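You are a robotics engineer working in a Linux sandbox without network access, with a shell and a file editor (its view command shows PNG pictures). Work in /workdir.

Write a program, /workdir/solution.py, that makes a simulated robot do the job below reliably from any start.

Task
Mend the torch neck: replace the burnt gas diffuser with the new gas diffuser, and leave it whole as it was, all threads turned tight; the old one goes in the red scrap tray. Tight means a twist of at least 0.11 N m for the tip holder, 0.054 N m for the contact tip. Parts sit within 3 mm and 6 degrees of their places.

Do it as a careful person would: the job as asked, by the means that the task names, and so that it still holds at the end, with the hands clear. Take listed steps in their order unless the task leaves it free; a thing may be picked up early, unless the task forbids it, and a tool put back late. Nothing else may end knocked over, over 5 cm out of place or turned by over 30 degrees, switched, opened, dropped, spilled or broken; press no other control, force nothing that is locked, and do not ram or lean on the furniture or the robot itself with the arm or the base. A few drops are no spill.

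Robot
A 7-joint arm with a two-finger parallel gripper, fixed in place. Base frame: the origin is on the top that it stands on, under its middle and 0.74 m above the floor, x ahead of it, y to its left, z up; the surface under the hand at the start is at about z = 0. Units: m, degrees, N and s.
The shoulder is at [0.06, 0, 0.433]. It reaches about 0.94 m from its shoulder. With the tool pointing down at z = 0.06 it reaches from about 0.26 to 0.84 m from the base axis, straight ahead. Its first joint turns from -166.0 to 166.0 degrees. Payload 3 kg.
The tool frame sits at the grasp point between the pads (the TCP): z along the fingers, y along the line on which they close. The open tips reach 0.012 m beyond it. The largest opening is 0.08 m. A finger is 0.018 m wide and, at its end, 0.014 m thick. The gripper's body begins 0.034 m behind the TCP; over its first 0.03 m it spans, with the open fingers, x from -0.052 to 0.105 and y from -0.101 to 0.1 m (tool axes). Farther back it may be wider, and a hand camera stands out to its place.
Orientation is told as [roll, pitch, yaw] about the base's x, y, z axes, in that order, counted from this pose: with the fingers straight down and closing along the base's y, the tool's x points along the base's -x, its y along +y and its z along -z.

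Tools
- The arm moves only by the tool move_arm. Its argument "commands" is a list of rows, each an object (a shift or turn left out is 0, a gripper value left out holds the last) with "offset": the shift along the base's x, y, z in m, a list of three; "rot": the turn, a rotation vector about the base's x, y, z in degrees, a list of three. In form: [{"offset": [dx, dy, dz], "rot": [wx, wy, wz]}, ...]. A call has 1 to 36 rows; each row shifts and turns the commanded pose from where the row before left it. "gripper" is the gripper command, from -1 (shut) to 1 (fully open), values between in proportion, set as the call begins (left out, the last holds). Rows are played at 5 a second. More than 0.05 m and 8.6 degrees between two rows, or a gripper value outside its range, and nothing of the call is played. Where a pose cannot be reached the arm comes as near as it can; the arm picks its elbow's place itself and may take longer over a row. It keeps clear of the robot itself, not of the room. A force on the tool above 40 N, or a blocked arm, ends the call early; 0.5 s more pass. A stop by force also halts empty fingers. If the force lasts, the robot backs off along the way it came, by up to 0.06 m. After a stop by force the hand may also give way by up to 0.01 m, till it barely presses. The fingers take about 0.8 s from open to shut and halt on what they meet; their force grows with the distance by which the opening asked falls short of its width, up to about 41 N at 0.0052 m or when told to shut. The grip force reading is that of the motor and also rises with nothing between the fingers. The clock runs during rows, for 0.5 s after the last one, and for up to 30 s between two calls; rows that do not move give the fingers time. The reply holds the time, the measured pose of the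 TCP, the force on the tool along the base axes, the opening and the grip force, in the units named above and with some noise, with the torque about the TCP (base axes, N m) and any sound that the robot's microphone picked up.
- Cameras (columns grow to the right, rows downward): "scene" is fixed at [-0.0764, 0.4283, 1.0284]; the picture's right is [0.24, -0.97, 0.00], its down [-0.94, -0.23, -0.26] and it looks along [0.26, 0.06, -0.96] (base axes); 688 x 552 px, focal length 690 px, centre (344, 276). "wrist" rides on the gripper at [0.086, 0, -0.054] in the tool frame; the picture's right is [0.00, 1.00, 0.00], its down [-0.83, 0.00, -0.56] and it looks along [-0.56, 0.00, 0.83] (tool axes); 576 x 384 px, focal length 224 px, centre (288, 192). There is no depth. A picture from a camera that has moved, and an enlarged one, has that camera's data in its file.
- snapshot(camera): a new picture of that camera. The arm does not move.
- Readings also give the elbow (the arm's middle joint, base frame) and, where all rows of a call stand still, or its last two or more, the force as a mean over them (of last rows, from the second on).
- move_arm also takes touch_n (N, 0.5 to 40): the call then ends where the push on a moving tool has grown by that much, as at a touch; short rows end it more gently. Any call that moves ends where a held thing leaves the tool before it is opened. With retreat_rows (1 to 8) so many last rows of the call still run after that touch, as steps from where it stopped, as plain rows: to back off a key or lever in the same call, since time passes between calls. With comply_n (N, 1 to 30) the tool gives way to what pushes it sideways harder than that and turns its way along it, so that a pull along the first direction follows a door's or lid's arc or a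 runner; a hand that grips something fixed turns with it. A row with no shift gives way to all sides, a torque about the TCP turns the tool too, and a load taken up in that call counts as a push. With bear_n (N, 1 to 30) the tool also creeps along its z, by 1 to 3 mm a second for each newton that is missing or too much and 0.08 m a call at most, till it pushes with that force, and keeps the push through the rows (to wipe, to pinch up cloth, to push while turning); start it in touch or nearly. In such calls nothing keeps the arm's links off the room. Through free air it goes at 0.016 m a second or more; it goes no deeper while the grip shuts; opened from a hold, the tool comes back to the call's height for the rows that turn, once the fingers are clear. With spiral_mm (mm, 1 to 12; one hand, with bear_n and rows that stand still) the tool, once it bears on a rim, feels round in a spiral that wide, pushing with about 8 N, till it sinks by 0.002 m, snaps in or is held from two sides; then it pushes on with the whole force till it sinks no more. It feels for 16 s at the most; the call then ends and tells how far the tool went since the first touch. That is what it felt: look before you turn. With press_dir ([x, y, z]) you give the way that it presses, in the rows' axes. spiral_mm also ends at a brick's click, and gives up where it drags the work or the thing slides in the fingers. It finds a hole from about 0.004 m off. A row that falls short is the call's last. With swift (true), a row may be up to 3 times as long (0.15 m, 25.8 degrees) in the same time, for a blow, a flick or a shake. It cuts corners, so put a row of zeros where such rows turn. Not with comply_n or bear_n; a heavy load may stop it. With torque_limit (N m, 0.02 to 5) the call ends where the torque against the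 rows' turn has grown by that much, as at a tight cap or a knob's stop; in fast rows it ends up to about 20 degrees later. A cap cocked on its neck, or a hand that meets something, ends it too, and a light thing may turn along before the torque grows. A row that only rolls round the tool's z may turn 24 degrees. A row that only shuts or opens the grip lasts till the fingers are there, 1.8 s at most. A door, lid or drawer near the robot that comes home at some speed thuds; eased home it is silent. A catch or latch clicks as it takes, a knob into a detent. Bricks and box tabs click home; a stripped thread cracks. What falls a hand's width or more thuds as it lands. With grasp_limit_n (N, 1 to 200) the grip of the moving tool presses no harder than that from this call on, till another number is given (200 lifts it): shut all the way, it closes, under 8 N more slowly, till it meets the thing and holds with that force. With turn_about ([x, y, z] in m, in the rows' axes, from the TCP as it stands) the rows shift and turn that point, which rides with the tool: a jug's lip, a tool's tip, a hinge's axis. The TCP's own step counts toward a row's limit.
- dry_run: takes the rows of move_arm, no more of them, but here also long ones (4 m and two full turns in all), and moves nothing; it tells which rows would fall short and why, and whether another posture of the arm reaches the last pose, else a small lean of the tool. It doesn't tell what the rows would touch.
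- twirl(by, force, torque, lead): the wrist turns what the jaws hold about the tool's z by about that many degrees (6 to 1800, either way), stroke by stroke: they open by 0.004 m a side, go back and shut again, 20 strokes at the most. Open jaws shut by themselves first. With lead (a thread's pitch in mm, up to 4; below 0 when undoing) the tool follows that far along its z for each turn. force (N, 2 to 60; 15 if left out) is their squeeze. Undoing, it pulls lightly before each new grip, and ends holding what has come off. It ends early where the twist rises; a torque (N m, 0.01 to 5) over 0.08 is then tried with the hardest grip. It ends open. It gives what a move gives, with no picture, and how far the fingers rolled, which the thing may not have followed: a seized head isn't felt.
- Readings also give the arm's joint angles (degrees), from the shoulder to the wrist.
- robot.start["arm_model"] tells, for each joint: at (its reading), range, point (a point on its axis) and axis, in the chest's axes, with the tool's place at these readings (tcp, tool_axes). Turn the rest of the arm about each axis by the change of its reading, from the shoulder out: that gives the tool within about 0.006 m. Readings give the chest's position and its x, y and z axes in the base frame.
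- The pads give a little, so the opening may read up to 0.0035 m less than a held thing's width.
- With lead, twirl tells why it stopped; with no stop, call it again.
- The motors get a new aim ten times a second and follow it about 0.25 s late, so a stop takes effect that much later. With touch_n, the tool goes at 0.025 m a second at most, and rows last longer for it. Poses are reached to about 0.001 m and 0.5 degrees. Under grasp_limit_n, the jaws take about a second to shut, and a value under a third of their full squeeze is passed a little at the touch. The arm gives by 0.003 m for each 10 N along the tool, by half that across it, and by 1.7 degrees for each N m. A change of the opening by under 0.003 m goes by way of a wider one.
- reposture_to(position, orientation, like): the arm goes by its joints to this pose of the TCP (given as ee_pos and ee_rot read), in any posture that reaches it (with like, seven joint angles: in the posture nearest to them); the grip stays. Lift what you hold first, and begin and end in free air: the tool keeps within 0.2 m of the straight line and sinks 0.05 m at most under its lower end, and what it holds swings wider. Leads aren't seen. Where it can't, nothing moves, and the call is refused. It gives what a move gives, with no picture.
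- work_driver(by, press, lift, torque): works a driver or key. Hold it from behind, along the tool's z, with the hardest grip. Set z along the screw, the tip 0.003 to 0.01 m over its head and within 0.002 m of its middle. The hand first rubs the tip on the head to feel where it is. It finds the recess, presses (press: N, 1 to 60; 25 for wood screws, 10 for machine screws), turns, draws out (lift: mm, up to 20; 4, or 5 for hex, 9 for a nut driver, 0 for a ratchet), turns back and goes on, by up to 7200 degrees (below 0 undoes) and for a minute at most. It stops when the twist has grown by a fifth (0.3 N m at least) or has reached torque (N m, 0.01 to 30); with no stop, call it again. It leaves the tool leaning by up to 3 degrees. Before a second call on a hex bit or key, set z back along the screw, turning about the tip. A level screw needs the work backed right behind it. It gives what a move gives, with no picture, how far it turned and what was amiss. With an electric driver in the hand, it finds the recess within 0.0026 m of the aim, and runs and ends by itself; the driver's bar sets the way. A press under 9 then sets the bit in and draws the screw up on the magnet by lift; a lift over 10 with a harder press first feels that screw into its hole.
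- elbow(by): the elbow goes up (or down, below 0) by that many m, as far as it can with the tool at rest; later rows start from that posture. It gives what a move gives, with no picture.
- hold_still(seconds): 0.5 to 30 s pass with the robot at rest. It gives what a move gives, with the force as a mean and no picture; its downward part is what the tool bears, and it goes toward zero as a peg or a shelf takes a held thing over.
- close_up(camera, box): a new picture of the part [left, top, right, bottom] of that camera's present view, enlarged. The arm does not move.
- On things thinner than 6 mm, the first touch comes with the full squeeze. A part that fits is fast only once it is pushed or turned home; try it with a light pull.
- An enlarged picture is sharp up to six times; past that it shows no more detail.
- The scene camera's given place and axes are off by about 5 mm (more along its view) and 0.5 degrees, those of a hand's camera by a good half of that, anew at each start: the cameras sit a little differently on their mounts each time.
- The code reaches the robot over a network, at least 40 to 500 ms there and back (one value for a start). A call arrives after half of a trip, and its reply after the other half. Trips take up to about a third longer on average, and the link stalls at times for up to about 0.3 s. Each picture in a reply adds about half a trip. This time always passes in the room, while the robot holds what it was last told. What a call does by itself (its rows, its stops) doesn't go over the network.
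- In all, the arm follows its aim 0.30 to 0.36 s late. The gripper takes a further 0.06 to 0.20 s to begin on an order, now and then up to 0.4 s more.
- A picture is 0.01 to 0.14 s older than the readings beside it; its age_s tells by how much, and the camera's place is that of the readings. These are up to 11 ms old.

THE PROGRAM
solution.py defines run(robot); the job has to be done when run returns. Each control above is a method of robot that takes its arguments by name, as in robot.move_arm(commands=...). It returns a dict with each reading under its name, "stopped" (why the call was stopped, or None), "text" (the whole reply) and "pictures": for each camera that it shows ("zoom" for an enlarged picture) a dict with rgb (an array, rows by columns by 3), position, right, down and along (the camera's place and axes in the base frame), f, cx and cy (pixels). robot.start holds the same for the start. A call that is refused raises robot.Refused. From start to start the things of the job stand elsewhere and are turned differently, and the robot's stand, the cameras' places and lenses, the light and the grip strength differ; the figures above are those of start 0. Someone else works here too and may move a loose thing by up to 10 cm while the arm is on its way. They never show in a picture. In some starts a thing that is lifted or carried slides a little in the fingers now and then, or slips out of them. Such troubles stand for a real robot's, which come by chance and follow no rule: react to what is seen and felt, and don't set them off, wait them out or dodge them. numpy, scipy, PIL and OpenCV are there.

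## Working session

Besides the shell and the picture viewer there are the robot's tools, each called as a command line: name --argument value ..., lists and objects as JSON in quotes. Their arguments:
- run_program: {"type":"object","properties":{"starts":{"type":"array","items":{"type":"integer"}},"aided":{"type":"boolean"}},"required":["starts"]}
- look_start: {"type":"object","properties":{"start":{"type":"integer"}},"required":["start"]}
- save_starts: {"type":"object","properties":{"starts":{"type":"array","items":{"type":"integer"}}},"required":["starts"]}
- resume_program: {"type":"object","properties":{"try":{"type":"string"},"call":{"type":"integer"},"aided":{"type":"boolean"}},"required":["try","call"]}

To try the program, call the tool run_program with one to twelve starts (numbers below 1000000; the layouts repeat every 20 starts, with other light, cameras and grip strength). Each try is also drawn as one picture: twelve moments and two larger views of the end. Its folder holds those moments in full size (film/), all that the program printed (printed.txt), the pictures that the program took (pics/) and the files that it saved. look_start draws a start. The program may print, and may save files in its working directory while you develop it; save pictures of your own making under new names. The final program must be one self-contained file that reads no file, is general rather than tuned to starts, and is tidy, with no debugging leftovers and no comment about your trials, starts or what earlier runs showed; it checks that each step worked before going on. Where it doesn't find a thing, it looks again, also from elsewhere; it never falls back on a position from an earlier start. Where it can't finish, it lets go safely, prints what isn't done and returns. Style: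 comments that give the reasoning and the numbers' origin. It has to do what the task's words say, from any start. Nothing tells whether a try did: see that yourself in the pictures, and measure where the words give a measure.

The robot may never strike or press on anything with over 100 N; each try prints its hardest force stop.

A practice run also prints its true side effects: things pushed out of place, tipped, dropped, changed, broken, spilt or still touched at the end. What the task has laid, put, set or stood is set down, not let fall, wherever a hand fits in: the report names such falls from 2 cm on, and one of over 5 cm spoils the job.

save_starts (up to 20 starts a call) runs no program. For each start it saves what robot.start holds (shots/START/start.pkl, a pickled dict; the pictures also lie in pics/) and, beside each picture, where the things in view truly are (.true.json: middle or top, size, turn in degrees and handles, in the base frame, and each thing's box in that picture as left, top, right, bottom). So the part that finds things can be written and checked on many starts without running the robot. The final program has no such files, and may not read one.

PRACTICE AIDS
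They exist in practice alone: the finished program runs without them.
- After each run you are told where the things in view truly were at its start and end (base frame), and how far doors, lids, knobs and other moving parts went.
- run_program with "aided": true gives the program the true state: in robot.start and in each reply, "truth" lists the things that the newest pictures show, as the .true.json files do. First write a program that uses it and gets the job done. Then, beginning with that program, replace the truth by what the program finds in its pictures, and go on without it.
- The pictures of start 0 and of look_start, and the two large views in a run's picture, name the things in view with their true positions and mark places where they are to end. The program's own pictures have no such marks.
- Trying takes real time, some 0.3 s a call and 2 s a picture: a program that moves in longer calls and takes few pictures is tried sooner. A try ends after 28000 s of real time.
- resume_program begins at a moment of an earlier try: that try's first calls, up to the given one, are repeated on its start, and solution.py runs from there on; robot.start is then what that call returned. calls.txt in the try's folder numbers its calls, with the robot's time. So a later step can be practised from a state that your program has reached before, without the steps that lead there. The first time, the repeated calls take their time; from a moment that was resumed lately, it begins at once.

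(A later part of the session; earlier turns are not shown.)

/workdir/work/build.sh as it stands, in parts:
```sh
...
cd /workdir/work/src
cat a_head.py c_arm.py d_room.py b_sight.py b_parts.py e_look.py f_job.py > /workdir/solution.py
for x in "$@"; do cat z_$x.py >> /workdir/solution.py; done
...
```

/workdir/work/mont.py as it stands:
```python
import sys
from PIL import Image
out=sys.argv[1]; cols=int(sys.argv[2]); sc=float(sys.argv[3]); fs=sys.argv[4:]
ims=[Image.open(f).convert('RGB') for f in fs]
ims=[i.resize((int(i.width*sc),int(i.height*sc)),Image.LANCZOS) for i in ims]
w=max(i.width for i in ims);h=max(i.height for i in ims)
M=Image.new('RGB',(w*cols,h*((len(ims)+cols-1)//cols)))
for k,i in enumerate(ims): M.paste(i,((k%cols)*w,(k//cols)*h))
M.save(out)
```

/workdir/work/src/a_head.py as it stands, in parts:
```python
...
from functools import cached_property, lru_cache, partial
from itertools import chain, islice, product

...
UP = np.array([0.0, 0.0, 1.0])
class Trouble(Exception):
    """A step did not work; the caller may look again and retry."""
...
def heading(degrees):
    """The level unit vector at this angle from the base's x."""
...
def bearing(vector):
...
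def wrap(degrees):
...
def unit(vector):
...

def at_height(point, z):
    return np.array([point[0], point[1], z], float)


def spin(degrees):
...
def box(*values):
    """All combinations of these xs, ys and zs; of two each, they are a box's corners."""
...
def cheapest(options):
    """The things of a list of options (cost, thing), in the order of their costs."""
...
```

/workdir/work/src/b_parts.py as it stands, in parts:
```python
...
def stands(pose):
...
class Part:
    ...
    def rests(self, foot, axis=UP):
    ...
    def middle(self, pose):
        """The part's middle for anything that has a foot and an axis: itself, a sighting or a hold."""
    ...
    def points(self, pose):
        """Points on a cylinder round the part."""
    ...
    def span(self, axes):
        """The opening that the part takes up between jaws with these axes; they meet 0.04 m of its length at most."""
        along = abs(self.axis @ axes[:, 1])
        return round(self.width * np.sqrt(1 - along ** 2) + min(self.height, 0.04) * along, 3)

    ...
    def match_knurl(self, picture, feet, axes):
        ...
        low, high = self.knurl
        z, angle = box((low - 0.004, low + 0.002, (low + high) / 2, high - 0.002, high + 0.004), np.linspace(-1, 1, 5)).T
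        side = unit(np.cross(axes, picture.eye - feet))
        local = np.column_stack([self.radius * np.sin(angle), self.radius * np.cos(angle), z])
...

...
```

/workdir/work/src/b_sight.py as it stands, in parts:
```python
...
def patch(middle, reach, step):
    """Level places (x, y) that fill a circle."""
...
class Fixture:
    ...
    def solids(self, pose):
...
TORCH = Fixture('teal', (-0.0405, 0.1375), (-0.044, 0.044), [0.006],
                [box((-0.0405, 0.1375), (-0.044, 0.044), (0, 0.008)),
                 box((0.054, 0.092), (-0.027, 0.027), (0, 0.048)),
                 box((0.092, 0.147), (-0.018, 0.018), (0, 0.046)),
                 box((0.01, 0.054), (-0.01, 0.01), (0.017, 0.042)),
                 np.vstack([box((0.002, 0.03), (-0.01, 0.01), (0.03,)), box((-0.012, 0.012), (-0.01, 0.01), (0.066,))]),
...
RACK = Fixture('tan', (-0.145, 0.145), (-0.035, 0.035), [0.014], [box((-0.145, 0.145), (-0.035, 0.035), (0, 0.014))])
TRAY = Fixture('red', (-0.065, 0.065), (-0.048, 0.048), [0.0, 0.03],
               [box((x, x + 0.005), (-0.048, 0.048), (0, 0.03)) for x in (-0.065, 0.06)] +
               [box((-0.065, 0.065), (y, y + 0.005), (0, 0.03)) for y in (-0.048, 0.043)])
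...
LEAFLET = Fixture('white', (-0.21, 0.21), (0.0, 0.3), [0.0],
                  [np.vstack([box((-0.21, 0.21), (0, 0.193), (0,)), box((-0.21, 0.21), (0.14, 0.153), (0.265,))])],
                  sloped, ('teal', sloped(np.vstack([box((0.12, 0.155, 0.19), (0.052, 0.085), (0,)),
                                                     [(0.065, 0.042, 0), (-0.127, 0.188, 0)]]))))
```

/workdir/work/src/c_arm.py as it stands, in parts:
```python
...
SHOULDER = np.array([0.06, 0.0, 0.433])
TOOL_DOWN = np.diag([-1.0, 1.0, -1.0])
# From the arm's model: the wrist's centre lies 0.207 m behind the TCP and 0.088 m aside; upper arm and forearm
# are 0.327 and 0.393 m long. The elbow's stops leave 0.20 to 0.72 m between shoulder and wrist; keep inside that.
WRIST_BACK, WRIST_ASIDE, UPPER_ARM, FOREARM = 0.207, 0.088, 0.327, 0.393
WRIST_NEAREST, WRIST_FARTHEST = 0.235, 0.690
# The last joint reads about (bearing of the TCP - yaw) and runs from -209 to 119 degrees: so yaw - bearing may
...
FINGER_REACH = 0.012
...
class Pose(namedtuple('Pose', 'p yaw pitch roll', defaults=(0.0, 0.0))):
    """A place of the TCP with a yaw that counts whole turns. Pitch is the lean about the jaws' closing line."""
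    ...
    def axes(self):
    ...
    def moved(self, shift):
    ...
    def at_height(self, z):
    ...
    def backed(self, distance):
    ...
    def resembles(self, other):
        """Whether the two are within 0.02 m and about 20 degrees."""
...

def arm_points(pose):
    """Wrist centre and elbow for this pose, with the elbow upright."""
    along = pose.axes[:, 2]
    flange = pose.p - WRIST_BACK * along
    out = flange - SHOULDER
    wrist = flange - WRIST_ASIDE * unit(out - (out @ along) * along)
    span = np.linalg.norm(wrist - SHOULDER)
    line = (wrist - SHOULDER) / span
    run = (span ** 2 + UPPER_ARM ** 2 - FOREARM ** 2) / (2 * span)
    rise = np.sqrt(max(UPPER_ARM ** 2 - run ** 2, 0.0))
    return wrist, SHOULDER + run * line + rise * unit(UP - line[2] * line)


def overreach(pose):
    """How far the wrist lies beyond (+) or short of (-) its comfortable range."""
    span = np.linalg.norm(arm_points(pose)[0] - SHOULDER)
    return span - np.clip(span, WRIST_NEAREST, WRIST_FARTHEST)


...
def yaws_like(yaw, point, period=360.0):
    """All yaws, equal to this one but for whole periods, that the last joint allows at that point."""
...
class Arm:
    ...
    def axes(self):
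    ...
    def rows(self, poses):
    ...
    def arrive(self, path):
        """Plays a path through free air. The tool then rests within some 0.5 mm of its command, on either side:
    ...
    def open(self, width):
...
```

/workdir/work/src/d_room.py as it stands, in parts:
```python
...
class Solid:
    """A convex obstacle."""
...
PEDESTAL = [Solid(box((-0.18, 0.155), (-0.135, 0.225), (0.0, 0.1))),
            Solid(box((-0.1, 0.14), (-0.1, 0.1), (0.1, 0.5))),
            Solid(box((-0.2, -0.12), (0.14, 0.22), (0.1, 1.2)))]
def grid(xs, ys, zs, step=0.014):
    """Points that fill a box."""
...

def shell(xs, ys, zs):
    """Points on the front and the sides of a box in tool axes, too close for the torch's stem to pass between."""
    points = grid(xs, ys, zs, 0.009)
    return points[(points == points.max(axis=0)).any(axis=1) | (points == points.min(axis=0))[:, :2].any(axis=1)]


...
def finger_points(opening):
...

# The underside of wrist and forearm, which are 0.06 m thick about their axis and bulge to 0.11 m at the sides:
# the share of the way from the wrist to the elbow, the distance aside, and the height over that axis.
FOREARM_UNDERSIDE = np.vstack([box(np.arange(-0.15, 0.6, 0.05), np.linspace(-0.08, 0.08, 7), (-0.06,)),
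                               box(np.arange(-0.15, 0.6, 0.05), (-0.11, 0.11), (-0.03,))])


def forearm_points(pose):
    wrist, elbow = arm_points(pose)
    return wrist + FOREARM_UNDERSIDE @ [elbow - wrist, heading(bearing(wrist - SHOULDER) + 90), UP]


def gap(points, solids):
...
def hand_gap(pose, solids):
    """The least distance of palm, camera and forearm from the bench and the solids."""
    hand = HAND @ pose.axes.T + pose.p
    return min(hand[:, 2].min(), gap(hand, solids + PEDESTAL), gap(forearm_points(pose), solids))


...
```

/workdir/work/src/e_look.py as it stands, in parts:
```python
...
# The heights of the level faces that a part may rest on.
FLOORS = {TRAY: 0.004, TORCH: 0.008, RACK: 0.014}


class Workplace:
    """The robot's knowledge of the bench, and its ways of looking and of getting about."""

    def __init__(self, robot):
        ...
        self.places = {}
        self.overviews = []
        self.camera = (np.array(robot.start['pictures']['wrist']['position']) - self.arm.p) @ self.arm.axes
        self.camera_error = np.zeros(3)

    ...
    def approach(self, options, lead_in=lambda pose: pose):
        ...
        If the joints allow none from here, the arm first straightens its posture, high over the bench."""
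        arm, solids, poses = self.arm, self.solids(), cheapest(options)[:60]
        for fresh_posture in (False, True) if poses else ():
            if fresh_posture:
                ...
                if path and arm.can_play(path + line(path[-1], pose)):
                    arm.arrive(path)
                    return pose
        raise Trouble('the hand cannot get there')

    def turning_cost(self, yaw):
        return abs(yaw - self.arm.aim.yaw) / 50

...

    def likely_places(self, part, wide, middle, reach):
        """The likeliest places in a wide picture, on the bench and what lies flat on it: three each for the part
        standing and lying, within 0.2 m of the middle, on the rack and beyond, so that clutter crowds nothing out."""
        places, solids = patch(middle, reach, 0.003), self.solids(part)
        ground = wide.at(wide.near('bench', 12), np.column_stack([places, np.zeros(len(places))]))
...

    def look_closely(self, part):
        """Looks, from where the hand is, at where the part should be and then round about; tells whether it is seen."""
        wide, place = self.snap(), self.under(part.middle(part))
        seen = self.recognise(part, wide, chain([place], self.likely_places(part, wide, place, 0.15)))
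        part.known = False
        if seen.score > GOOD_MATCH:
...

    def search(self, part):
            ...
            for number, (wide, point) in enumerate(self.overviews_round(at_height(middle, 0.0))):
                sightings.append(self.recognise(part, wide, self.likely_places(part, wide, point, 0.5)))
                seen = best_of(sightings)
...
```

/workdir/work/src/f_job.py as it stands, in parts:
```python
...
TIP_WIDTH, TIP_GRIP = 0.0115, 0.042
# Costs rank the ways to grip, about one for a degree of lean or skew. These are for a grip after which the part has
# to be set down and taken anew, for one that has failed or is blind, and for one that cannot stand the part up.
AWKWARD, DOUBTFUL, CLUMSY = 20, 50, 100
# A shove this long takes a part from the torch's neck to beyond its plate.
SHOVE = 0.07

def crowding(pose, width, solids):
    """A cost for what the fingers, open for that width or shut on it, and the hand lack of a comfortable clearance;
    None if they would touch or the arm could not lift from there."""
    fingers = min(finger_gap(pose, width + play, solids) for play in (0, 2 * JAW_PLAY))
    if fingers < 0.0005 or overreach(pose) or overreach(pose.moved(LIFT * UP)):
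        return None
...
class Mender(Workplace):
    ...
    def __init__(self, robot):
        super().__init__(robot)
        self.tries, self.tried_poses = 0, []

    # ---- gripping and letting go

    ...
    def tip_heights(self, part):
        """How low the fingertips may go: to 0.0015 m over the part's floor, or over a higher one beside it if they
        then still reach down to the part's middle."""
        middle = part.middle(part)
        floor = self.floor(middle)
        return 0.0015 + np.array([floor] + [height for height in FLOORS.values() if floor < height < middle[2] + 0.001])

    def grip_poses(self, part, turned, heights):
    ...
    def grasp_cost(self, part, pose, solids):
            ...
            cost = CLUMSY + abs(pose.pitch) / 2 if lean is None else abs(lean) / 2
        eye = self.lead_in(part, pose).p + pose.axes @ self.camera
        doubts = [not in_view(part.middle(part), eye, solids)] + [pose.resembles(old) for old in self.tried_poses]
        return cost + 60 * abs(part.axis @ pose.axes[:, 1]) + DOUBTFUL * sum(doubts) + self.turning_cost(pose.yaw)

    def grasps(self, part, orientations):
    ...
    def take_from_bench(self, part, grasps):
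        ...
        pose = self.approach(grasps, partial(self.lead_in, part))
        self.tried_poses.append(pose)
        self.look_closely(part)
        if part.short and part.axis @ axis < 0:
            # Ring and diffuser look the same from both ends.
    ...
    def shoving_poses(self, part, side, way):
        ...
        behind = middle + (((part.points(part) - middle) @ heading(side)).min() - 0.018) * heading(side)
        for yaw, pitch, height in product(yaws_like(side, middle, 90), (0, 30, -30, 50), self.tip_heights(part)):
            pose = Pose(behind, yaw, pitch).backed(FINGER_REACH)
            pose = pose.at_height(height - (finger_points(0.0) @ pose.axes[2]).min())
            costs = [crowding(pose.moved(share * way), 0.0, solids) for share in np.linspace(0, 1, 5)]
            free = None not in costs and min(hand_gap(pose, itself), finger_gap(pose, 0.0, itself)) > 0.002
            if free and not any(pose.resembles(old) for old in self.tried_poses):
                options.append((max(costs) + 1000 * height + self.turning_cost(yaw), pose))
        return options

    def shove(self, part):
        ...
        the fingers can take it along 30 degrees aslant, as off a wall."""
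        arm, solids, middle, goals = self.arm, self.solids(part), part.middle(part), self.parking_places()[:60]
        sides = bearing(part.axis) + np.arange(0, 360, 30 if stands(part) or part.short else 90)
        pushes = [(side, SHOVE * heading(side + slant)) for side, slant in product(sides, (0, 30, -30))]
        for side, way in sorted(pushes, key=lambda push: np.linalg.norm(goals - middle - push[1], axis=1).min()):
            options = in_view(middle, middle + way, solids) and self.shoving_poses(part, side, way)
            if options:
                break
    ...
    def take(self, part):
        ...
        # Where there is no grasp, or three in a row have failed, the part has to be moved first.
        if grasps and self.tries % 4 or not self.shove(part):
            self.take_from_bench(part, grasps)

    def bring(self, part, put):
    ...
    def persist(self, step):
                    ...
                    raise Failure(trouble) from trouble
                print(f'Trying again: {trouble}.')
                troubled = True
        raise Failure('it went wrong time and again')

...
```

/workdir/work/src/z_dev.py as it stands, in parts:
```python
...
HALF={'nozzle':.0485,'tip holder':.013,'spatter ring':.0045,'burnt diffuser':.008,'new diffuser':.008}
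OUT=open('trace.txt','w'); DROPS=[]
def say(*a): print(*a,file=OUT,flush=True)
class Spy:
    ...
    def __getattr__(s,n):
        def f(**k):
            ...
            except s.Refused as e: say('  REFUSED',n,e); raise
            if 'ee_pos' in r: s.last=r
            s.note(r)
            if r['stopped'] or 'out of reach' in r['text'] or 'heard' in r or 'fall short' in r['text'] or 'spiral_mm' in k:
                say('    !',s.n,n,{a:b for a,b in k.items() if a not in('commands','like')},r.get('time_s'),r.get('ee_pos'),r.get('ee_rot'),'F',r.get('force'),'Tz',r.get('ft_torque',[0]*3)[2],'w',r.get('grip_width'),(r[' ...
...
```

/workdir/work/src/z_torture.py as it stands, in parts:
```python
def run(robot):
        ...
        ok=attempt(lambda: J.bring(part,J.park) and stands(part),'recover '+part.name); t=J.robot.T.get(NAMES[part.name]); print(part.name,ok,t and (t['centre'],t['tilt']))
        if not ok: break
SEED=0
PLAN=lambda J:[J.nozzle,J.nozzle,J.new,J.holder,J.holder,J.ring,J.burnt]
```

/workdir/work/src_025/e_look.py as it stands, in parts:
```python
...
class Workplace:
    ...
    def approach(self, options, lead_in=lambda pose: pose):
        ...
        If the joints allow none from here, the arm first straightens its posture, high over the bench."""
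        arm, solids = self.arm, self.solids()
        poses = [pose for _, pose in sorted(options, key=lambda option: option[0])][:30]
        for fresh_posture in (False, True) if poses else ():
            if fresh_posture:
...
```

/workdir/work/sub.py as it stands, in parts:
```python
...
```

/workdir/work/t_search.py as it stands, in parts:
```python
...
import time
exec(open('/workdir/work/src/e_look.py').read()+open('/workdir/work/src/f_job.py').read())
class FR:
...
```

View /workdir/runs/034_start16/film.png

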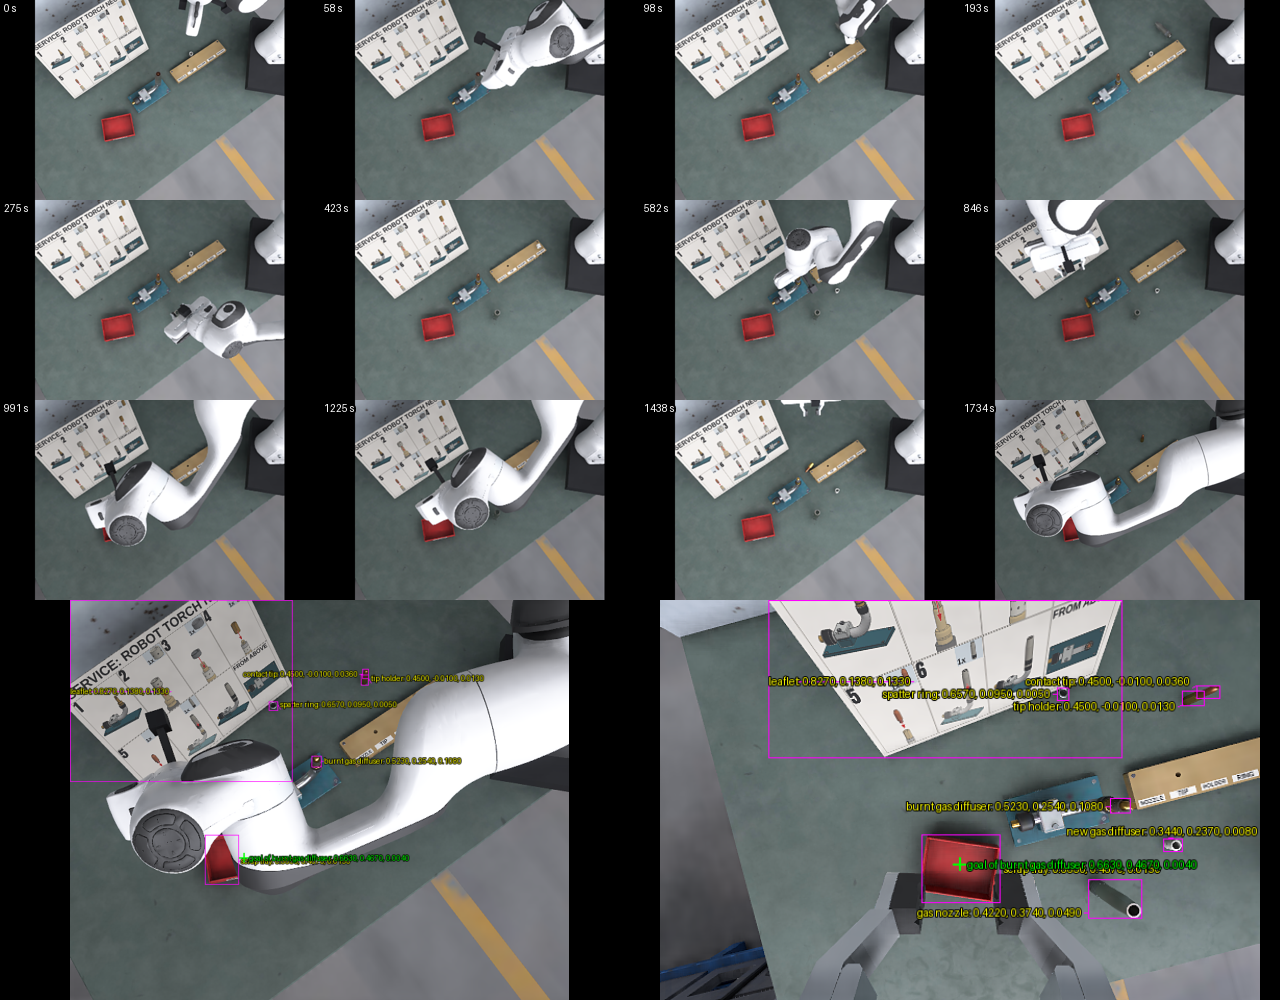

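```bash
cd /workdir/work; export OMP_NUM_THREADS=1; python - <<'E'
from t_why import *
def why(J,part):
    T=J.places[TORCH]; print('local',(part.middle(part)-J.torch)@spin(T[2]),part.axis@spin(T[2]),[p.name for p in J.parts if p.known])
    L=J.places[LEAFLET]; print('leaflet local',(part.middle(part)-at_height(L,0))@spin(L[2]),part.axis@spin(L[2]))
    S=J.solids(part); best=[]; H=J.tip_heights(part)
    for yaw,pitch in product(yaws_like(bearing(part.axis),part.foot,15),range(-30,51,10)):
        for c,pose in J.grip_poses(part,Pose(None,yaw,pitch,0),H):
            w=part.span(pose.axes); f=min(finger_gap(pose,w+p,S) for p in (0,.012)); h=hand_gap(pose,S)
            best.append((round(min(f-.0005,h-.003)*1000,1),round(f*1000,1),round(h*1000,1),round(wrap(yaw-bearing(part.axis))),pitch,round(overreach(pose),3),int(np.argmin([hand_gap(pose,[s]) for s in S])),int(np.argmin([finger_gap(pose,w+.012,[s]) for s in S]))))
    for b in sorted(best,reverse=True)[:8]: print(b)
for run,which in (('034_start2','holder'),('034_start3','holder'),('034_start8','nozzle')):
    J,p=restore(run,which); print(run,J.places)
    if run=='034_start2': p.rests(np.array([0.4394,0.3749,0.0086]),np.array([0.9996,-0.0265,0.]))
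    if run=='034_start3': p.rests(np.array([0.1485,0.4382,0.0166]),np.array([0.9911,0.1328,0.]))
    if run=='034_start8': p.rests(np.array([0.1753,0.6607,0.0133]),np.array([0.9999,0.0144,0.]))
    why(J,p)
E
cd ..; python work/mont.py work/a.png 3 0.7 runs/034_start2/film/11* runs/034_start3/film/11* runs/034_start8/film/11* $(ls runs/034_start2/pics/*wrist.png | sort -V | tail -1) $(ls runs/034_start3/pics/*wrist.png | sort -V| tail -1) $(ls runs/034_start8/pics/*wrist.png | sort -V| tail -1)
```

```text
034_start2 {<lib.Fixture object at 0x7f3a54f7fb60>: array([  0.5493,   0.1889, 179.7797]), <lib.Fixture object at 0x7f3a5475dbd0>: array([  0.3801,   0.2785, 218.9913]), <lib.Fixture object at 0x7f3a5475da90>: array([ 0.7812,  0.1914, -0.403 ]), <lib.Fixture object at 0x7f3a547908a0>: array([0.5602, 0.3885, 0.8435])}
local [ 0.084  -0.185   0.0086] [-0.9997  0.0227  0.    ] ['nozzle', 'tip holder', 'spatter ring', 'burnt diffuser', 'new diffuser']
leaflet local [-0.0944 -0.0129  0.0086] [ 0.9991 -0.0412  0.    ]
(np.float64(6.8), np.float64(7.3), np.float64(10.0), 90, -30, np.float64(0.0), 9, 14)
(np.float64(6.5), np.float64(7.0), np.float64(14.4), 90, -20, np.float64(0.0), 9, 14)
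(np.float64(6.3), np.float64(6.8), np.float64(12.5), 90, -20, np.float64(0.0), 9, 14)
(np.float64(6.0), np.float64(6.5), np.float64(10.5), 90, -20, np.float64(0.0), 9, 14)
(np.float64(4.9), np.float64(7.0), np.float64(7.9), 90, -10, np.float64(0.0), 14, 14)
(np.float64(4.9), np.float64(5.4), np.float64(8.8), 90, -30, np.float64(0.0), 9, 14)
(np.float64(4.7), np.float64(6.8), np.float64(7.7), 90, -10, np.float64(0.0), 14, 14)
(np.float64(4.6), np.float64(5.8), np.float64(7.6), 90, -20, np.float64(0.0), 12, 14)
034_start3 {<lib.Fixture object at 0x7f3a54f7fb60>: array([ 0.1893,  0.4497, 90.757 ]), <lib.Fixture object at 0x7f3a5475dbd0>: array([  0.2479,   0.6797, 305.3453]), <lib.Fixture object at 0x7f3a5475da90>: array([ 0.1908,  0.2195, 89.2184]), <lib.Fixture object at 0x7f3a547908a0>: array([  0.4772,   0.4249, 266.3651])}
local [-0.0078  0.0146  0.0166] [ 0.1197 -0.9928  0.    ] ['nozzle', 'tip holder', 'spatter ring', 'burnt diffuser', 'new diffuser']
leaflet local [ 0.0023 -0.3028  0.0166] [-0.1954  0.9807  0.    ]
(np.float64(1.8), np.float64(2.9), np.float64(4.8), -105, 40, np.float64(0.0), 4, 4)
(np.float64(1.3), np.float64(7.5), np.float64(4.3), -120, 40, np.float64(0.0), 15, 0)
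(np.float64(1.3), np.float64(6.9), np.float64(4.3), -120, 50, np.float64(0.0), 15, 0)
(np.float64(1.2), np.float64(7.5), np.float64(4.2), -120, 30, np.float64(0.0), 5, 0)
(np.float64(1.1), np.float64(1.6), np.float64(4.3), -105, 50, np.float64(0.0), 13, 4)
(np.float64(1.0), np.float64(1.5), np.float64(4.3), -120, 50, np.float64(0.0), 15, 0)
(np.float64(1.0), np.float64(1.5), np.float64(4.3), -120, 40, np.float64(0.0), 15, 0)
(np.float64(1.0), np.float64(1.5), np.float64(4.2), -120, 30, np.float64(0.0), 5, 0)
034_start8 {<lib.Fixture object at 0x7f3a54f7fb60>: array([ 0.0906,  0.5506, 90.2088]), <lib.Fixture object at 0x7f3a5475dbd0>: array([ -0.0042,   0.8082, 106.2375]), <lib.Fixture object at 0x7f3a5475da90>: array([ 0.0908,  0.3182, 89.6562]), <lib.Fixture object at 0x7f3a547908a0>: array([  0.2712,   0.5282, 252.1853])}
local [ 0.1103 -0.1336  0.0133] [ 0.0108 -0.9999  0.    ] ['nozzle', 'tip holder', 'spatter ring', 'burnt diffuser', 'new diffuser']
leaflet local [-0.1123 -0.0859  0.0133] [-0.3196  0.9476  0.    ]<string>:653: RuntimeWarning: invalid value encountered in sqrt
Traceback (most recent call last):
  File "<stdin>", line 16, in <module>
  File "<stdin>", line 7, in why
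  File "<string>", line 390, in grip_poses
  File "<string>", line 317, in finger_points
  File "<string>", line 293, in grid
  File "<string>", line 293, in <genexpr>
ValueError: cannot convert float NaN to integer
```

View /workdir/work/a.png

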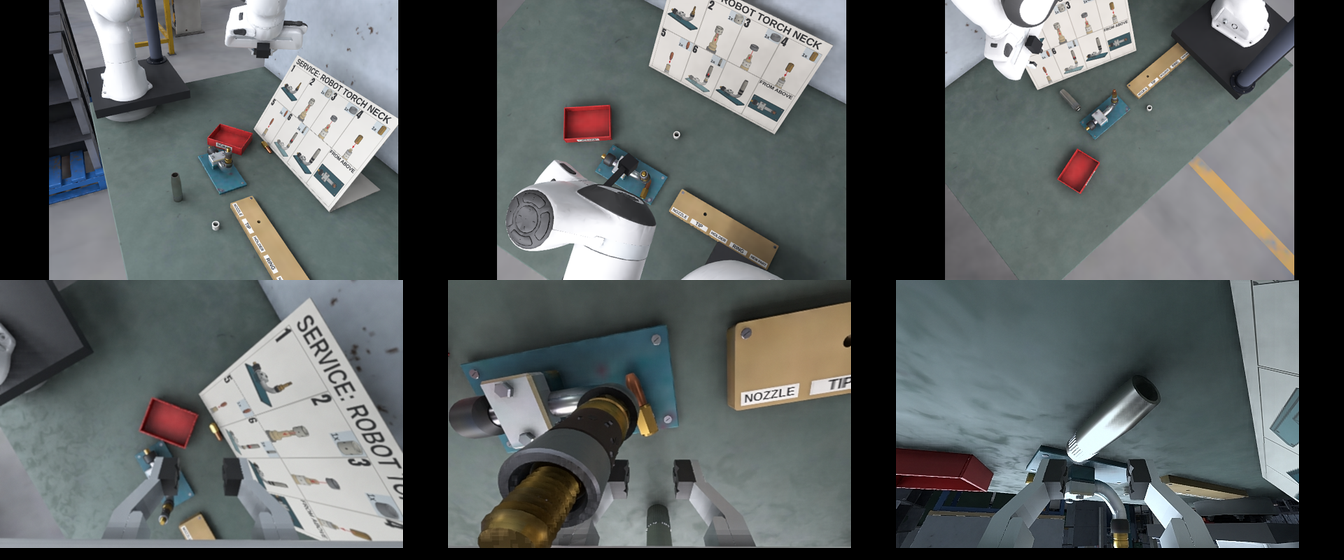

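```bash
cd /workdir/work; export OMP_NUM_THREADS=1; python - <<'E'
from t_why import *
for run,which in (('034_start2','holder'),('034_start3','holder')):
    J,part=restore(run,which)
    if run=='034_start2': part.rests(np.array([0.4394,0.3749,0.0086]),unit(np.array([0.9996,-0.0265,0.])))
    if run=='034_start3': part.rests(np.array([0.1485,0.4382,0.0166]),unit(np.array([0.9911,0.1328,0.])))
    S=J.solids(part); middle=part.middle(part); itself=[Solid(part.points(part))]
    print(run)
    for side,slant in product(bearing(part.axis)+np.arange(0,360,90),(0,30,-30)):
        way=SHOVE*heading(side+slant); iv=in_view(middle,middle+way,S); rows=[]
        behind = middle + (((part.points(part) - middle) @ heading(side)).min() - 0.018) * heading(side)
        for yaw, pitch, height in product(yaws_like(side, middle, 90), (0, 30, -30, 50), J.tip_heights(part)[:1]):
            pose = Pose(behind, yaw, pitch).backed(FINGER_REACH)
            pose = pose.at_height(height - (finger_points(0.0) @ pose.axes[2]).min())
            f=min(finger_gap(pose.moved(s*way),w,S) for s in np.linspace(0,1,5) for w in (0,.012)); h=min(hand_gap(pose.moved(s*way),S) for s in np.linspace(0,1,5))
            own=min(hand_gap(pose, itself), finger_gap(pose, 0.0, itself))
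            rows.append((round(1000*min(f-.0005,h-.003,own-.002),1),round(f*1000,1),round(h*1000,1),round(own*1000,1),round(wrap(yaw-side)),pitch,round(overreach(pose),3)))
        print(round(side),slant,iv,[tuple(map(float,r)) for r in sorted(rows,reverse=True)[:2]])
E
```

```text
034_start2
-2 0 True [(-5.3, -1.8, -2.3, 4.0, 90.0, -30.0, 0.0), (-13.8, 1.8, -10.8, 4.0, 90.0, 0.0, 0.0)]
-2 30 False [(-16.5, -16.0, -2.5, 4.0, 90.0, -30.0, 0.0), (-42.5, -17.6, -39.5, 4.0, 90.0, 0.0, 0.0)]
-2 -30 True [(-13.8, 1.8, -10.8, 4.0, 90.0, 0.0, 0.0), (-20.8, -1.8, -17.8, 4.0, 90.0, -30.0, 0.0)]
88 0 False [(-18.9, -18.4, -11.1, 6.4, 0.0, -30.0, 0.0), (-50.5, -22.0, -47.5, 8.4, 0.0, 0.0, 0.0)]
88 30 False [(-16.8, -16.3, -11.1, 6.4, 0.0, -30.0, 0.0), (-43.5, -18.6, -40.5, 8.4, 0.0, 0.0, 0.0)]
88 -30 False [(-14.9, -14.4, -11.1, 6.4, 0.0, -30.0, 0.0), (-40.9, -16.0, -37.9, 8.4, 0.0, 0.0, 0.0)]
178 0 True [(-5.5, 4.8, -2.5, 4.0, -90.0, -30.0, 0.0), (-13.1, 2.5, -10.1, 4.0, -90.0, 0.0, 0.0)]
178 30 False [(-10.5, 3.5, -7.5, 4.0, -90.0, 0.0, 0.0), (-14.1, -1.0, -11.1, 4.0, -90.0, -30.0, 0.0)]
178 -30 False [(-16.8, -16.3, -2.4, 4.0, -90.0, -30.0, 0.0), (-43.6, -18.7, -40.6, 4.0, -90.0, 0.0, 0.0)]
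268 0 True [(-20.9, -10.5, -17.9, 4.8, -180.0, -30.0, 0.0), (-35.6, -13.8, -32.6, 8.6, -180.0, 0.0, 0.0)]
268 30 True [(-15.9, -10.5, -12.9, 4.8, -180.0, -30.0, 0.0), (-35.6, -13.8, -32.6, 8.6, -180.0, 0.0, 0.0)]
268 -30 False [(-12.1, -10.5, -9.1, 4.8, -180.0, -30.0, 0.0), (-35.6, -13.8, -32.6, 8.6, -180.0, 0.0, 0.0)]
034_start3
8 0 True [(-8.2, 1.5, -5.2, 4.0, 90.0, -30.0, 0.0), (-9.4, -8.3, -6.4, 10.2, -180.0, 30.0, 0.0)]
8 30 True [(-9.6, -9.1, -5.6, 10.2, -180.0, 30.0, 0.0), (-10.8, -8.0, -7.8, 9.0, 0.0, 0.0, 0.0)]
8 -30 True [(-4.2, 1.5, -1.2, 4.0, 90.0, -30.0, 0.0), (-8.5, 0.2, -5.5, 10.2, 0.0, -30.0, 0.0)]
98 0 False [(-5.6, -2.1, -2.6, 4.2, 90.0, 30.0, 0.0), (-10.0, -6.5, -7.0, 3.8, 90.0, 0.0, 0.0)]
98 30 True [(-10.3, -2.2, -7.3, 10.2, 0.0, -30.0, 0.0), (-10.3, -5.5, -7.3, 3.8, 90.0, 0.0, 0.0)]
98 -30 False [(-10.1, -8.5, -7.1, 4.2, -90.0, 30.0, 0.0), (-10.2, -7.7, -7.2, 3.7, -90.0, 50.0, 0.0)]
188 0 True [(-7.6, 1.5, -4.6, 4.0, -90.0, -30.0, 0.0), (-10.8, -9.7, -7.8, 9.0, 0.0, 0.0, 0.0)]
188 30 True [(-8.7, 1.5, -5.7, 4.0, -90.0, -30.0, 0.0), (-11.0, -8.0, -8.0, 10.2, 0.0, -30.0, 0.0)]
188 -30 True [(-10.9, -9.2, -7.9, 10.2, 0.0, -30.0, 0.0), (-10.9, -9.2, -7.9, 10.2, -180.0, 30.0, 0.0)]
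278 0 True [(-5.1, -0.8, -2.1, 4.3, -90.0, 30.0, 0.0), (-9.9, -5.6, -6.9, 3.9, 90.0, 0.0, 0.0)]
278 30 True [(-10.3, -9.8, -7.1, 4.3, 90.0, 30.0, 0.0), (-10.5, -9.1, -7.5, 4.3, -90.0, 30.0, 0.0)]
278 -30 True [(-8.8, -0.8, -5.8, 4.3, -90.0, 30.0, 0.0), (-10.7, -5.4, -7.7, 3.9, -90.0, 0.0, 0.0)]
```

```bash
cd /workdir/work; export OMP_NUM_THREADS=1; python - <<'E'
import pickle,numpy as np
np.set_printoptions(precision=3,suppress=True)
s=pickle.load(open('/workdir/shots/0/start.pkl','rb'))
print(s.keys()); m=s['arm_model']; print(m)
E
grep -h "joint" /workdir/runs/034_start17/calls.txt | head -3; ls /workdir/runs/034_start17/pics | head; cat /workdir/runs/034_start17/pics/$(ls /workdir/runs/034_start17/pics | grep json | tail -1)
```

```text
dict_keys(['stopped', 'text', 'time_s', 'ee_pos', 'ee_rot', 'force', 'ft_torque', 'grip_width', 'grip_force', 'joint angles', 'elbow', 'chest position', 'chest axes', 'pictures', 'arm_model'])
{'at': [48.78, -27.6, 2.27, 144.08, 1.18, 63.52, 50.28], 'range': [[-164.0, 164.0], [-99.0, 99.0], [-164.0, 164.0], [6.0, 174.0], [-164.0, 164.0], [-33.0, 179.0], [-209.0, 119.0]], 'point': [[0.06, 0.0, 0.0], [0.06, 0.0, 0.0], [-0.0365, -0.1101, 0.2801], [0.0092, -0.053, 0.3183], [0.2511, 0.2407, 0.2208], [0.2511, 0.2407, 0.2208], [0.3074, 0.3083, 0.1138]], 'axis': [[0.0, 0.0, 1.0], [-0.7522, 0.659, 0.0], [-0.3053, -0.3485, 0.8862], [-0.7747, 0.6321, -0.0183], [0.5721, 0.6883, -0.446], [-0.769, 0.6393, 0.0001], [-0.0001, -0.0001, -1.0]], 'slides': [False, False, False, False, False, False, False], 'tcp': [0.3073, 0.3083, 0.0138], 'tool_axes': [[-1.0, 0.0002, 0.0001], [0.0002, 1.0, -0.0001], [-0.0001, -0.0001, -1.0]]}
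000_scene.json
000_scene.png
000_wrist.json
000_wrist.png
001_scene.json
001_scene.png
007_wrist.json
007_wrist.png
011_wrist.json
011_wrist.png
{"position": [0.3051, 0.3555, 0.0902], "right": [-0.4286, 0.9034, 0.0022], "down": [0.175, 0.0807, 0.9813], "along": [0.8864, 0.421, -0.1927], "f": 223.5, "cx": 288.0, "cy": 192.0, "age_s": 0.113}
```

```bash
cd /workdir/work; export OMP_NUM_THREADS=1; cat > fk.py <<'E'
import pickle,numpy as np
from scipy.spatial.transform import Rotation as R
m=pickle.load(open('/workdir/shots/0/start.pkl','rb'))['arm_model']
def fk(q):
    Rm=np.eye(3); t=np.zeros(3); P=[];A=[]
    for a,p,q0,qq in zip(m['axis'],m['point'],m['at'],q):
        a=np.array(a);p=np.array(p); P.append(Rm@p+t+[0,0,.433]); A.append(Rm@a)
        r=R.from_rotvec(a/np.linalg.norm(a)*np.radians(qq-q0)).as_matrix()
        t=Rm@(p-r@p)+t; Rm=Rm@r
    return np.array(P),np.array(A),Rm@np.array(m['tcp'])+t+[0,0,.433],Rm@np.array(m['tool_axes']).T
E
python - <<'E'
from lib import *
from fk import fk
def new(pose,n,reg):
    along = pose.axes[:, 2]
    flange = pose.p - WRIST_BACK * along
    hinge = heading(bearing(flange - SHOULDER) + 90)
    for _ in range(n):
        wrist = flange - WRIST_ASIDE * unit(np.cross(along, hinge))
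        out=wrist-SHOULDER; span=np.linalg.norm(out); left=heading(bearing(out)+90)
        dip=np.arccos(np.clip((span**2+FOREARM**2-UPPER_ARM**2)/(2*span*FOREARM),-1,1))+np.radians(12)
        f=(np.cos(dip)*out+np.sin(dip)*np.cross(left,out))/span
        h=np.cross(f,along); hinge=unit(np.cross(np.cross(along,h*np.sign(h@left)+reg*left),along))
    return flange - WRIST_ASIDE * np.cross(along, hinge),f,hinge
rng=np.random.default_rng(0); D=[]
while len(D)<1500:
    q=[rng.uniform(0,80),rng.uniform(-10,80),0,rng.uniform(20,174),rng.uniform(-89,89),rng.uniform(-33,130),rng.uniform(-200,110)]
    P,A,tcp,ax=fk(q)
    if not(0.01<tcp[2]<.15 and ax[2,2]<-.3 and np.hypot(*tcp[:2])>.27): continue
    e=Rotation.from_matrix(ax@TOOL_DOWN.T).as_euler('xyz',degrees=True)
    D.append((Pose(tcp,e[2],e[1],e[0]),P[4],A[4],A[5],q))
print('old',np.percentile([np.linalg.norm(arm_points(p)[0]-w) for p,w,f,h,q in D],[50,75,90,97]).round(3))
for n in (1,2,3,5):
  for reg in (0,.1,.2):
    R=[new(p,n,reg) for p,*_ in D]
    print(n,reg,np.percentile([np.linalg.norm(r[0]-d[1]) for r,d in zip(R,D)],[50,75,90,97]).round(3),np.percentile([np.linalg.norm(r[2]-d[3]) for r,d in zip(R,D)],[50,75,90,97]).round(2))
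E
```

```text
old [0.044 0.068 0.09  0.113]
1 0 [0.008 0.024 0.08  0.168] [0.09 0.27 0.91 1.91]
1 0.1 [0.004 0.017 0.073 0.159] [0.05 0.19 0.84 1.8 ]
1 0.2 [0.005 0.021 0.072 0.149] [0.05 0.24 0.82 1.7 ]
2 0 [0.002 0.01  0.031 0.08 ] [0.02 0.11 0.35 0.91]
2 0.1 [0.007 0.019 0.043 0.096] [0.08 0.21 0.49 1.09]
2 0.2 [0.011 0.026 0.053 0.097] [0.12 0.29 0.6  1.11]
3 0 [0.    0.005 0.032 0.1  ] [0.01 0.06 0.36 1.14]
3 0.1 [0.005 0.014 0.044 0.1  ] [0.06 0.16 0.5  1.14]
3 0.2 [0.01  0.025 0.057 0.106] [0.11 0.29 0.65 1.2 ]
5 0 [0.    0.001 0.029 0.101] [0.   0.01 0.33 1.15]
5 0.1 [0.005 0.014 0.045 0.104] [0.06 0.16 0.51 1.19]
5 0.2 [0.01  0.024 0.057 0.106] [0.11 0.27 0.65 1.2 ]
```

```bash
cd /workdir/work; cp -r src src_034; export OMP_NUM_THREADS=1; python - <<'E'
from sub import sub
sub('c_arm.py',
('''# are 0.327 and 0.393 m long. The elbow's stops leave 0.20 to 0.72 m between shoulder and wrist; keep inside that.
WRIST_BACK, WRIST_ASIDE, UPPER_ARM, FOREARM = 0.207, 0.088, 0.327, 0.393
''','''# are 0.327 and 0.393 m long, the latter cranked by 12 degrees. The elbow's stops leave 0.20 to 0.72 m between
# shoulder and wrist; keep inside that.
WRIST_BACK, WRIST_ASIDE, UPPER_ARM, FOREARM, CRANK = 0.207, 0.088, 0.327, 0.393, np.radians(12)
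'''),
('''def arm_points(pose):
    """Wrist centre and elbow for this pose, with the elbow upright."""
    along = pose.axes[:, 2]
    flange = pose.p - WRIST_BACK * along
    out = flange - SHOULDER
    wrist = flange - WRIST_ASIDE * unit(out - (out @ along) * along)
    span = np.linalg.norm(wrist - SHOULDER)
    line = (wrist - SHOULDER) / span
    run = (span ** 2 + UPPER_ARM ** 2 - FOREARM ** 2) / (2 * span)
    rise = np.sqrt(max(UPPER_ARM ** 2 - run ** 2, 0.0))
    return wrist, SHOULDER + run * line + rise * unit(UP - line[2] * line)
''','''def wrist_frame(pose):
    """The wrist's centre, the forearm's axis and the axis of the wrist's hinge, with the elbow upright. The hinge
    is square to forearm and tool, and the centre square to it beside the tool: two rounds settle that."""
    along = pose.axes[:, 2]
    flange = pose.p - WRIST_BACK * along
    hinge = heading(bearing(flange - SHOULDER) + 90)
    for _ in range(2):
        out = flange - WRIST_ASIDE * unit(cross(along, hinge)) - SHOULDER
        span, left = np.linalg.norm(out), heading(bearing(out) + 90)
        dip = CRANK + np.arccos(min((span ** 2 + FOREARM ** 2 - UPPER_ARM ** 2) / (2 * span * FOREARM), 1))
        forearm = (np.cos(dip) * out + np.sin(dip) * cross(left, out)) / span
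        hinge = unit(cross(forearm, along))
        hinge *= np.copysign(1, hinge @ left)
    return flange - WRIST_ASIDE * cross(along, hinge), forearm, hinge
'''),
('arm_points(pose)[0]','wrist_frame(pose)[0]'))
sub('a_head.py',
('''def at_height(point, z):''','''def cross(a, b):
    """As numpy's, for two single vectors and ten times as fast."""
    return np.array([a[1] * b[2] - a[2] * b[1], a[2] * b[0] - a[0] * b[2], a[0] * b[1] - a[1] * b[0]])


def at_height(point, z):'''))
sub('d_room.py',
('''def shell(xs, ys, zs):
    """Points on the front and the sides of a box in tool axes, too close for the torch's stem to pass between."""
    points = grid(xs, ys, zs, 0.009)
''','''def shell(xs, ys, zs, step=0.009):
    """Points on the front (+z) and the sides of a box, too close for the torch's stem to pass between."""
    points = grid(xs, ys, zs, step)
'''),
('''# The underside of wrist and forearm, which are 0.06 m thick about their axis and bulge to 0.11 m at the sides:
# the share of the way from the wrist to the elbow, the distance aside, and the height over that axis.
FOREARM_UNDERSIDE = np.vstack([box(np.arange(-0.15, 0.6, 0.05), np.linspace(-0.08, 0.08, 7), (-0.06,)),
                               box(np.arange(-0.15, 0.6, 0.05), (-0.11, 0.11), (-0.03,))])


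def forearm_points(pose):
    wrist, elbow = arm_points(pose)
    return wrist + FOREARM_UNDERSIDE @ [elbow - wrist, heading(bearing(wrist - SHOULDER) + 90), UP]
''','''# Wrist and forearm, with z along the forearm and y along the hinge: 0.06 m thick about both axes, with a bulge to
# 0.135 m on the left.
FOREARM_SHELL = shell((-0.06, 0.06), (-0.06, 0.135), (0.06, -0.22), 0.014)


def forearm_points(pose):
    wrist, forearm, hinge = wrist_frame(pose)
    return wrist + FOREARM_SHELL @ [cross(hinge, forearm), hinge, forearm]
'''),
('''    hand = HAND @ pose.axes.T + pose.p
    return min(hand[:, 2].min(), gap(hand, solids + PEDESTAL), gap(forearm_points(pose), solids))
''','''    hand, forearm = HAND @ pose.axes.T + pose.p, forearm_points(pose)
    return min(hand[:, 2].min(), forearm[:, 2].min(), gap(hand, solids + PEDESTAL), gap(forearm, solids))
'''))
sub('b_parts.py',
('''        z, angle = box((low - 0.004, low + 0.002, (low + high) / 2, high - 0.002, high + 0.004), np.linspace(-1, 1, 5)).T
''','''        heights = low - 0.004, low + 0.002, (low + high) / 2, high - 0.002, high + 0.004
        z, angle = box(heights, np.linspace(-1, 1, 5)).T
'''),
('''        along = abs(self.axis @ axes[:, 1])
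''','''        along = min(abs(self.axis @ axes[:, 1]), 1)
'''))
sub('e_look.py',
('''FLOORS = {TRAY: 0.004, TORCH: 0.008, RACK: 0.014}
''','''FLOORS = {TRAY: 0.004, TORCH: 0.008, RACK: 0.014}
# Costs rank the hand's poses, about one for a degree of lean or skew. These are for a grip after which the part has
# to be set down and taken anew, for a pose that is blind or has led to trouble, and for a grip that cannot stand
# the part up.
AWKWARD, DOUBTFUL, CLUMSY = 20, 50, 100
'''),
('''        self.overviews = []
        self.camera =''','''        self.overviews = []
        self.goal, self.shunned = self.arm.aim, []
        self.camera ='''),
('''        arm, solids, poses = self.arm, self.solids(), cheapest(options)[:60]
''','''        arm, solids = self.arm, self.solids()
        poses = cheapest([(cost + DOUBTFUL * self.mishaps_at(pose), pose) for cost, pose in options])[:60]
'''),
('''                    arm.arrive(path)
''','''                    self.goal = pose
                    arm.arrive(path)
'''),
('''    def turning_cost(self, yaw):''','''    def mishaps_at(self, pose):
        return sum(pose.resembles(old) for old in self.shunned)

    def turning_cost(self, yaw):'''),
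('''        """Looks, from where the hand is, at where the part should be and then round about; tells whether it is seen."""
        wide, place = self.snap(), self.under(part.middle(part))
        seen = self.recognise(part, wide, chain([place], self.likely_places(part, wide, place, 0.15)))
''','''        """Looks, from where the hand is, at where the part should be; tells whether it is seen there."""
        seen = self.recognise(part, self.snap(), [self.under(part.middle(part))])
'''),
('''    def likely_places(self, part, wide, middle, reach):''','''    def likely_places(self, part, wide, middle):'''),
('patch(middle, reach, 0.003), self.solids(part)','patch(middle, 0.5, 0.003), self.solids(part)'),
('self.likely_places(part, wide, point, 0.5)','self.likely_places(part, wide, point)'))
sub('f_job.py',
('''# Costs rank the ways to grip, about one for a degree of lean or skew. These are for a grip after which the part has
# to be set down and taken anew, for one that has failed or is blind, and for one that cannot stand the part up.
AWKWARD, DOUBTFUL, CLUMSY = 20, 50, 100
''',''),
('''def crowding(pose, width, solids):''','''def crowding(pose, width, solids, play=JAW_PLAY):'''),
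('''    fingers = min(finger_gap(pose, width + play, solids) for play in (0, 2 * JAW_PLAY))
''','''    fingers = min(finger_gap(pose, opening, solids) for opening in {width, width + 2 * play})
'''),
('''        self.tries, self.tried_poses = 0, []

    # ---- gripping''','''        self.tries = 0

    # ---- gripping'''),
('''        """How low the fingertips may go: to 0.0015 m over the part's floor, or over a higher one beside it if they
        then still reach down to the part's middle."""
        middle = part.middle(part)
        floor = self.floor(middle)
        return 0.0015 + np.array([floor] + [height for height in FLOORS.values() if floor < height < middle[2] + 0.001])
''','''        """How low the fingertips may go: to 0.0015 m over the part's floor, or over a higher one beside it if they
        then still reach down to a lying part's axis, or 0.006 m below a standing part's top."""
        middle = part.middle(part)
        floor, highest = self.floor(middle), part.foot[2] + part.height - 0.006 if stands(part) else middle[2]
        return 0.0015 + np.array([floor] + [height for height in FLOORS.values() if floor < height < highest - 0.001])
'''),
('''        eye = self.lead_in(part, pose).p + pose.axes @ self.camera
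        doubts = [not in_view(part.middle(part), eye, solids)] + [pose.resembles(old) for old in self.tried_poses]
        return cost + 60 * abs(part.axis @ pose.axes[:, 1]) + DOUBTFUL * sum(doubts) + self.turning_cost(pose.yaw)
''','''        blind = not in_view(part.middle(part), self.lead_in(part, pose).p + pose.axes @ self.camera, solids)
        return cost + 60 * abs(part.axis @ pose.axes[:, 1]) + DOUBTFUL * blind + self.turning_cost(pose.yaw)
'''),
('''        self.tried_poses.append(pose)
        self.look_closely(part)
''','''        self.look_closely(part)
'''),
('''        self.tries, self.tried_poses = 0, []

    def shoving_poses''','''        self.tries = 0

    def shoving_poses'''),
('''        for yaw, pitch, height in product(yaws_like(side, middle, 90), (0, 30, -30, 50), self.tip_heights(part)):
            pose = Pose(behind, yaw, pitch).backed(FINGER_REACH)
            pose = pose.at_height(height - (finger_points(0.0) @ pose.axes[2]).min())
            costs = [crowding(pose.moved(share * way), 0.0, solids) for share in np.linspace(0, 1, 5)]
            free = None not in costs and min(hand_gap(pose, itself), finger_gap(pose, 0.0, itself)) > 0.002
            if free and not any(pose.resembles(old) for old in self.tried_poses):
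                options.append((max(costs) + 1000 * height + self.turning_cost(yaw), pose))
        return options
''','''        for yaw, pitch, aside, height in product(yaws_like(side, middle, 90), range(-30, 51, 10), (0, -0.006, 0.006),
                                                 self.tip_heights(part)):
            pose = Pose(behind + aside * heading(side + 90), yaw, pitch).backed(FINGER_REACH)
            pose = pose.at_height(height - (finger_points(0.0) @ pose.axes[2]).min())
            costs = list(takewhile(lambda cost: cost is not None,
                                   (crowding(pose.moved(step * way / 4), 0.0, solids, 0.0) for step in range(5))))
            if len(costs) == 5 and min(hand_gap(pose, itself), finger_gap(pose, 0.0, itself)) > 0.002 \\
                    and not self.mishaps_at(pose):
                options.append((max(costs) + 1000 * (height + abs(aside)) + self.turning_cost(yaw), pose))
        return options
'''),
('''        arm, solids, middle, goals = self.arm, self.solids(part), part.middle(part), self.parking_places()[:60]
        sides = bearing(part.axis) + np.arange(0, 360, 30 if stands(part) or part.short else 90)
        pushes = [(side, SHOVE * heading(side + slant)) for side, slant in product(sides, (0, 30, -30))]
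        for side, way in sorted(pushes, key=lambda push: np.linalg.norm(goals - middle - push[1], axis=1).min()):
            options = in_view(middle, middle + way, solids) and self.shoving_poses(part, side, way)
''','''        arm, solids, goals = self.arm, self.solids(part), self.parking_places()[:60]
        low = self.under(part.middle(part)) + 0.003 * UP
        sides = bearing(part.axis) + np.arange(0, 360, 30 if stands(part) or part.short else 90)
        pushes = [(side, length * heading(side + slant))
                  for side, slant, length in product(sides, (0, 30, -30), (SHOVE, SHOVE / 2))]
        for side, way in sorted(pushes, key=lambda push: np.linalg.norm(goals - low - push[1], axis=1).min()):
            options = in_view(low, low + way, solids) and self.shoving_poses(part, side, way)
'''),
('''        self.tried_poses.append(pose)
        part.known = False
''','''        self.shunned.append(pose)
        part.known = False
'''),
('''        if grasps and self.tries % 4 or not self.shove(part):
            self.take_from_bench(part, grasps)
''','''        if (not grasps or self.tries % 4 == 0) and self.shove(part):
            return
        if not grasps:
            part.known = False
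            raise Trouble(f'there is no way to grip the {part.name}')
        self.take_from_bench(part, grasps)
'''),
('''                print(f'Trying again: {trouble}.')
''','''                print(f'Trying again: {trouble}.')
                self.shunned.append(self.goal)
'''))
sub('a_head.py',('chain, islice, product','chain, islice, product, takewhile'))
E
python - <<'E'
from t_why import *
for run,which in (('034_start2','holder'),('034_start3','holder')):
    J,part=restore(run,which)
    if run=='034_start2': part.rests(np.array([0.4394,0.3749,0.0086]),unit(np.array([0.9996,-0.0265,0.])))
    if run=='034_start3': part.rests(np.array([0.1485,0.4382,0.0166]),unit(np.array([0.9911,0.1328,0.])))
    S=J.solids(part); low=J.under(part.middle(part))+.003*UP; t0=time.time()
    print(run,len(J.all_grasps(part)),time.time()-t0); t0=time.time()
    for side,slant,L in product(bearing(part.axis)+np.arange(0,360,90),(0,30,-30),(SHOVE,SHOVE/2)):
        way=L*heading(side+slant)
        if in_view(low,low+way,S):
            O=sorted(J.shoving_poses(part,side,way),key=cost_of)
            if O: print(round(side),slant,L,len(O),[(round(c),round(wrap(p.yaw-side)),p.pitch) for c,p in O[:3]])
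    print(time.time()-t0)
E
```

```text
034_start2 0 0.801232099533081
178 0 0.07 4 [(25, -90, -10), (25, -90, -10), (31, -90, -10)]
178 0 0.035 5 [(13, -90, -10), (13, -90, -10), (21, -90, -10)]
178 30 0.035 6 [(9, -90, -10), (13, -90, -10), (17, -90, -10)]
2.0184342861175537
034_start3 0 2.3118741512298584
8 -30 0.035 1 [(43, 0, -30)]
7.052804231643677
```

```bash
cd /workdir/work; python - <<'E'
from sub import sub
sub('z_dev.py',
('''            if 'ee_pos' in r: s.last=r
''','''            if 'ee_pos' in r: s.last=r
            if 'joint angles' in r: print(r['ee_pos'],r['ee_rot'],r['joint angles'],file=JOINTS,flush=True)
'''),
("DROPS=[]","DROPS=[]; JOINTS=open('joints.txt','w')"))
sub('z_torture.py',('SEED=0','SEED=1'),("        if not ok: break\n","        if not ok: break\n"))
E
./build.sh dev torture
```

```text
1801 /workdir/solution.py
```

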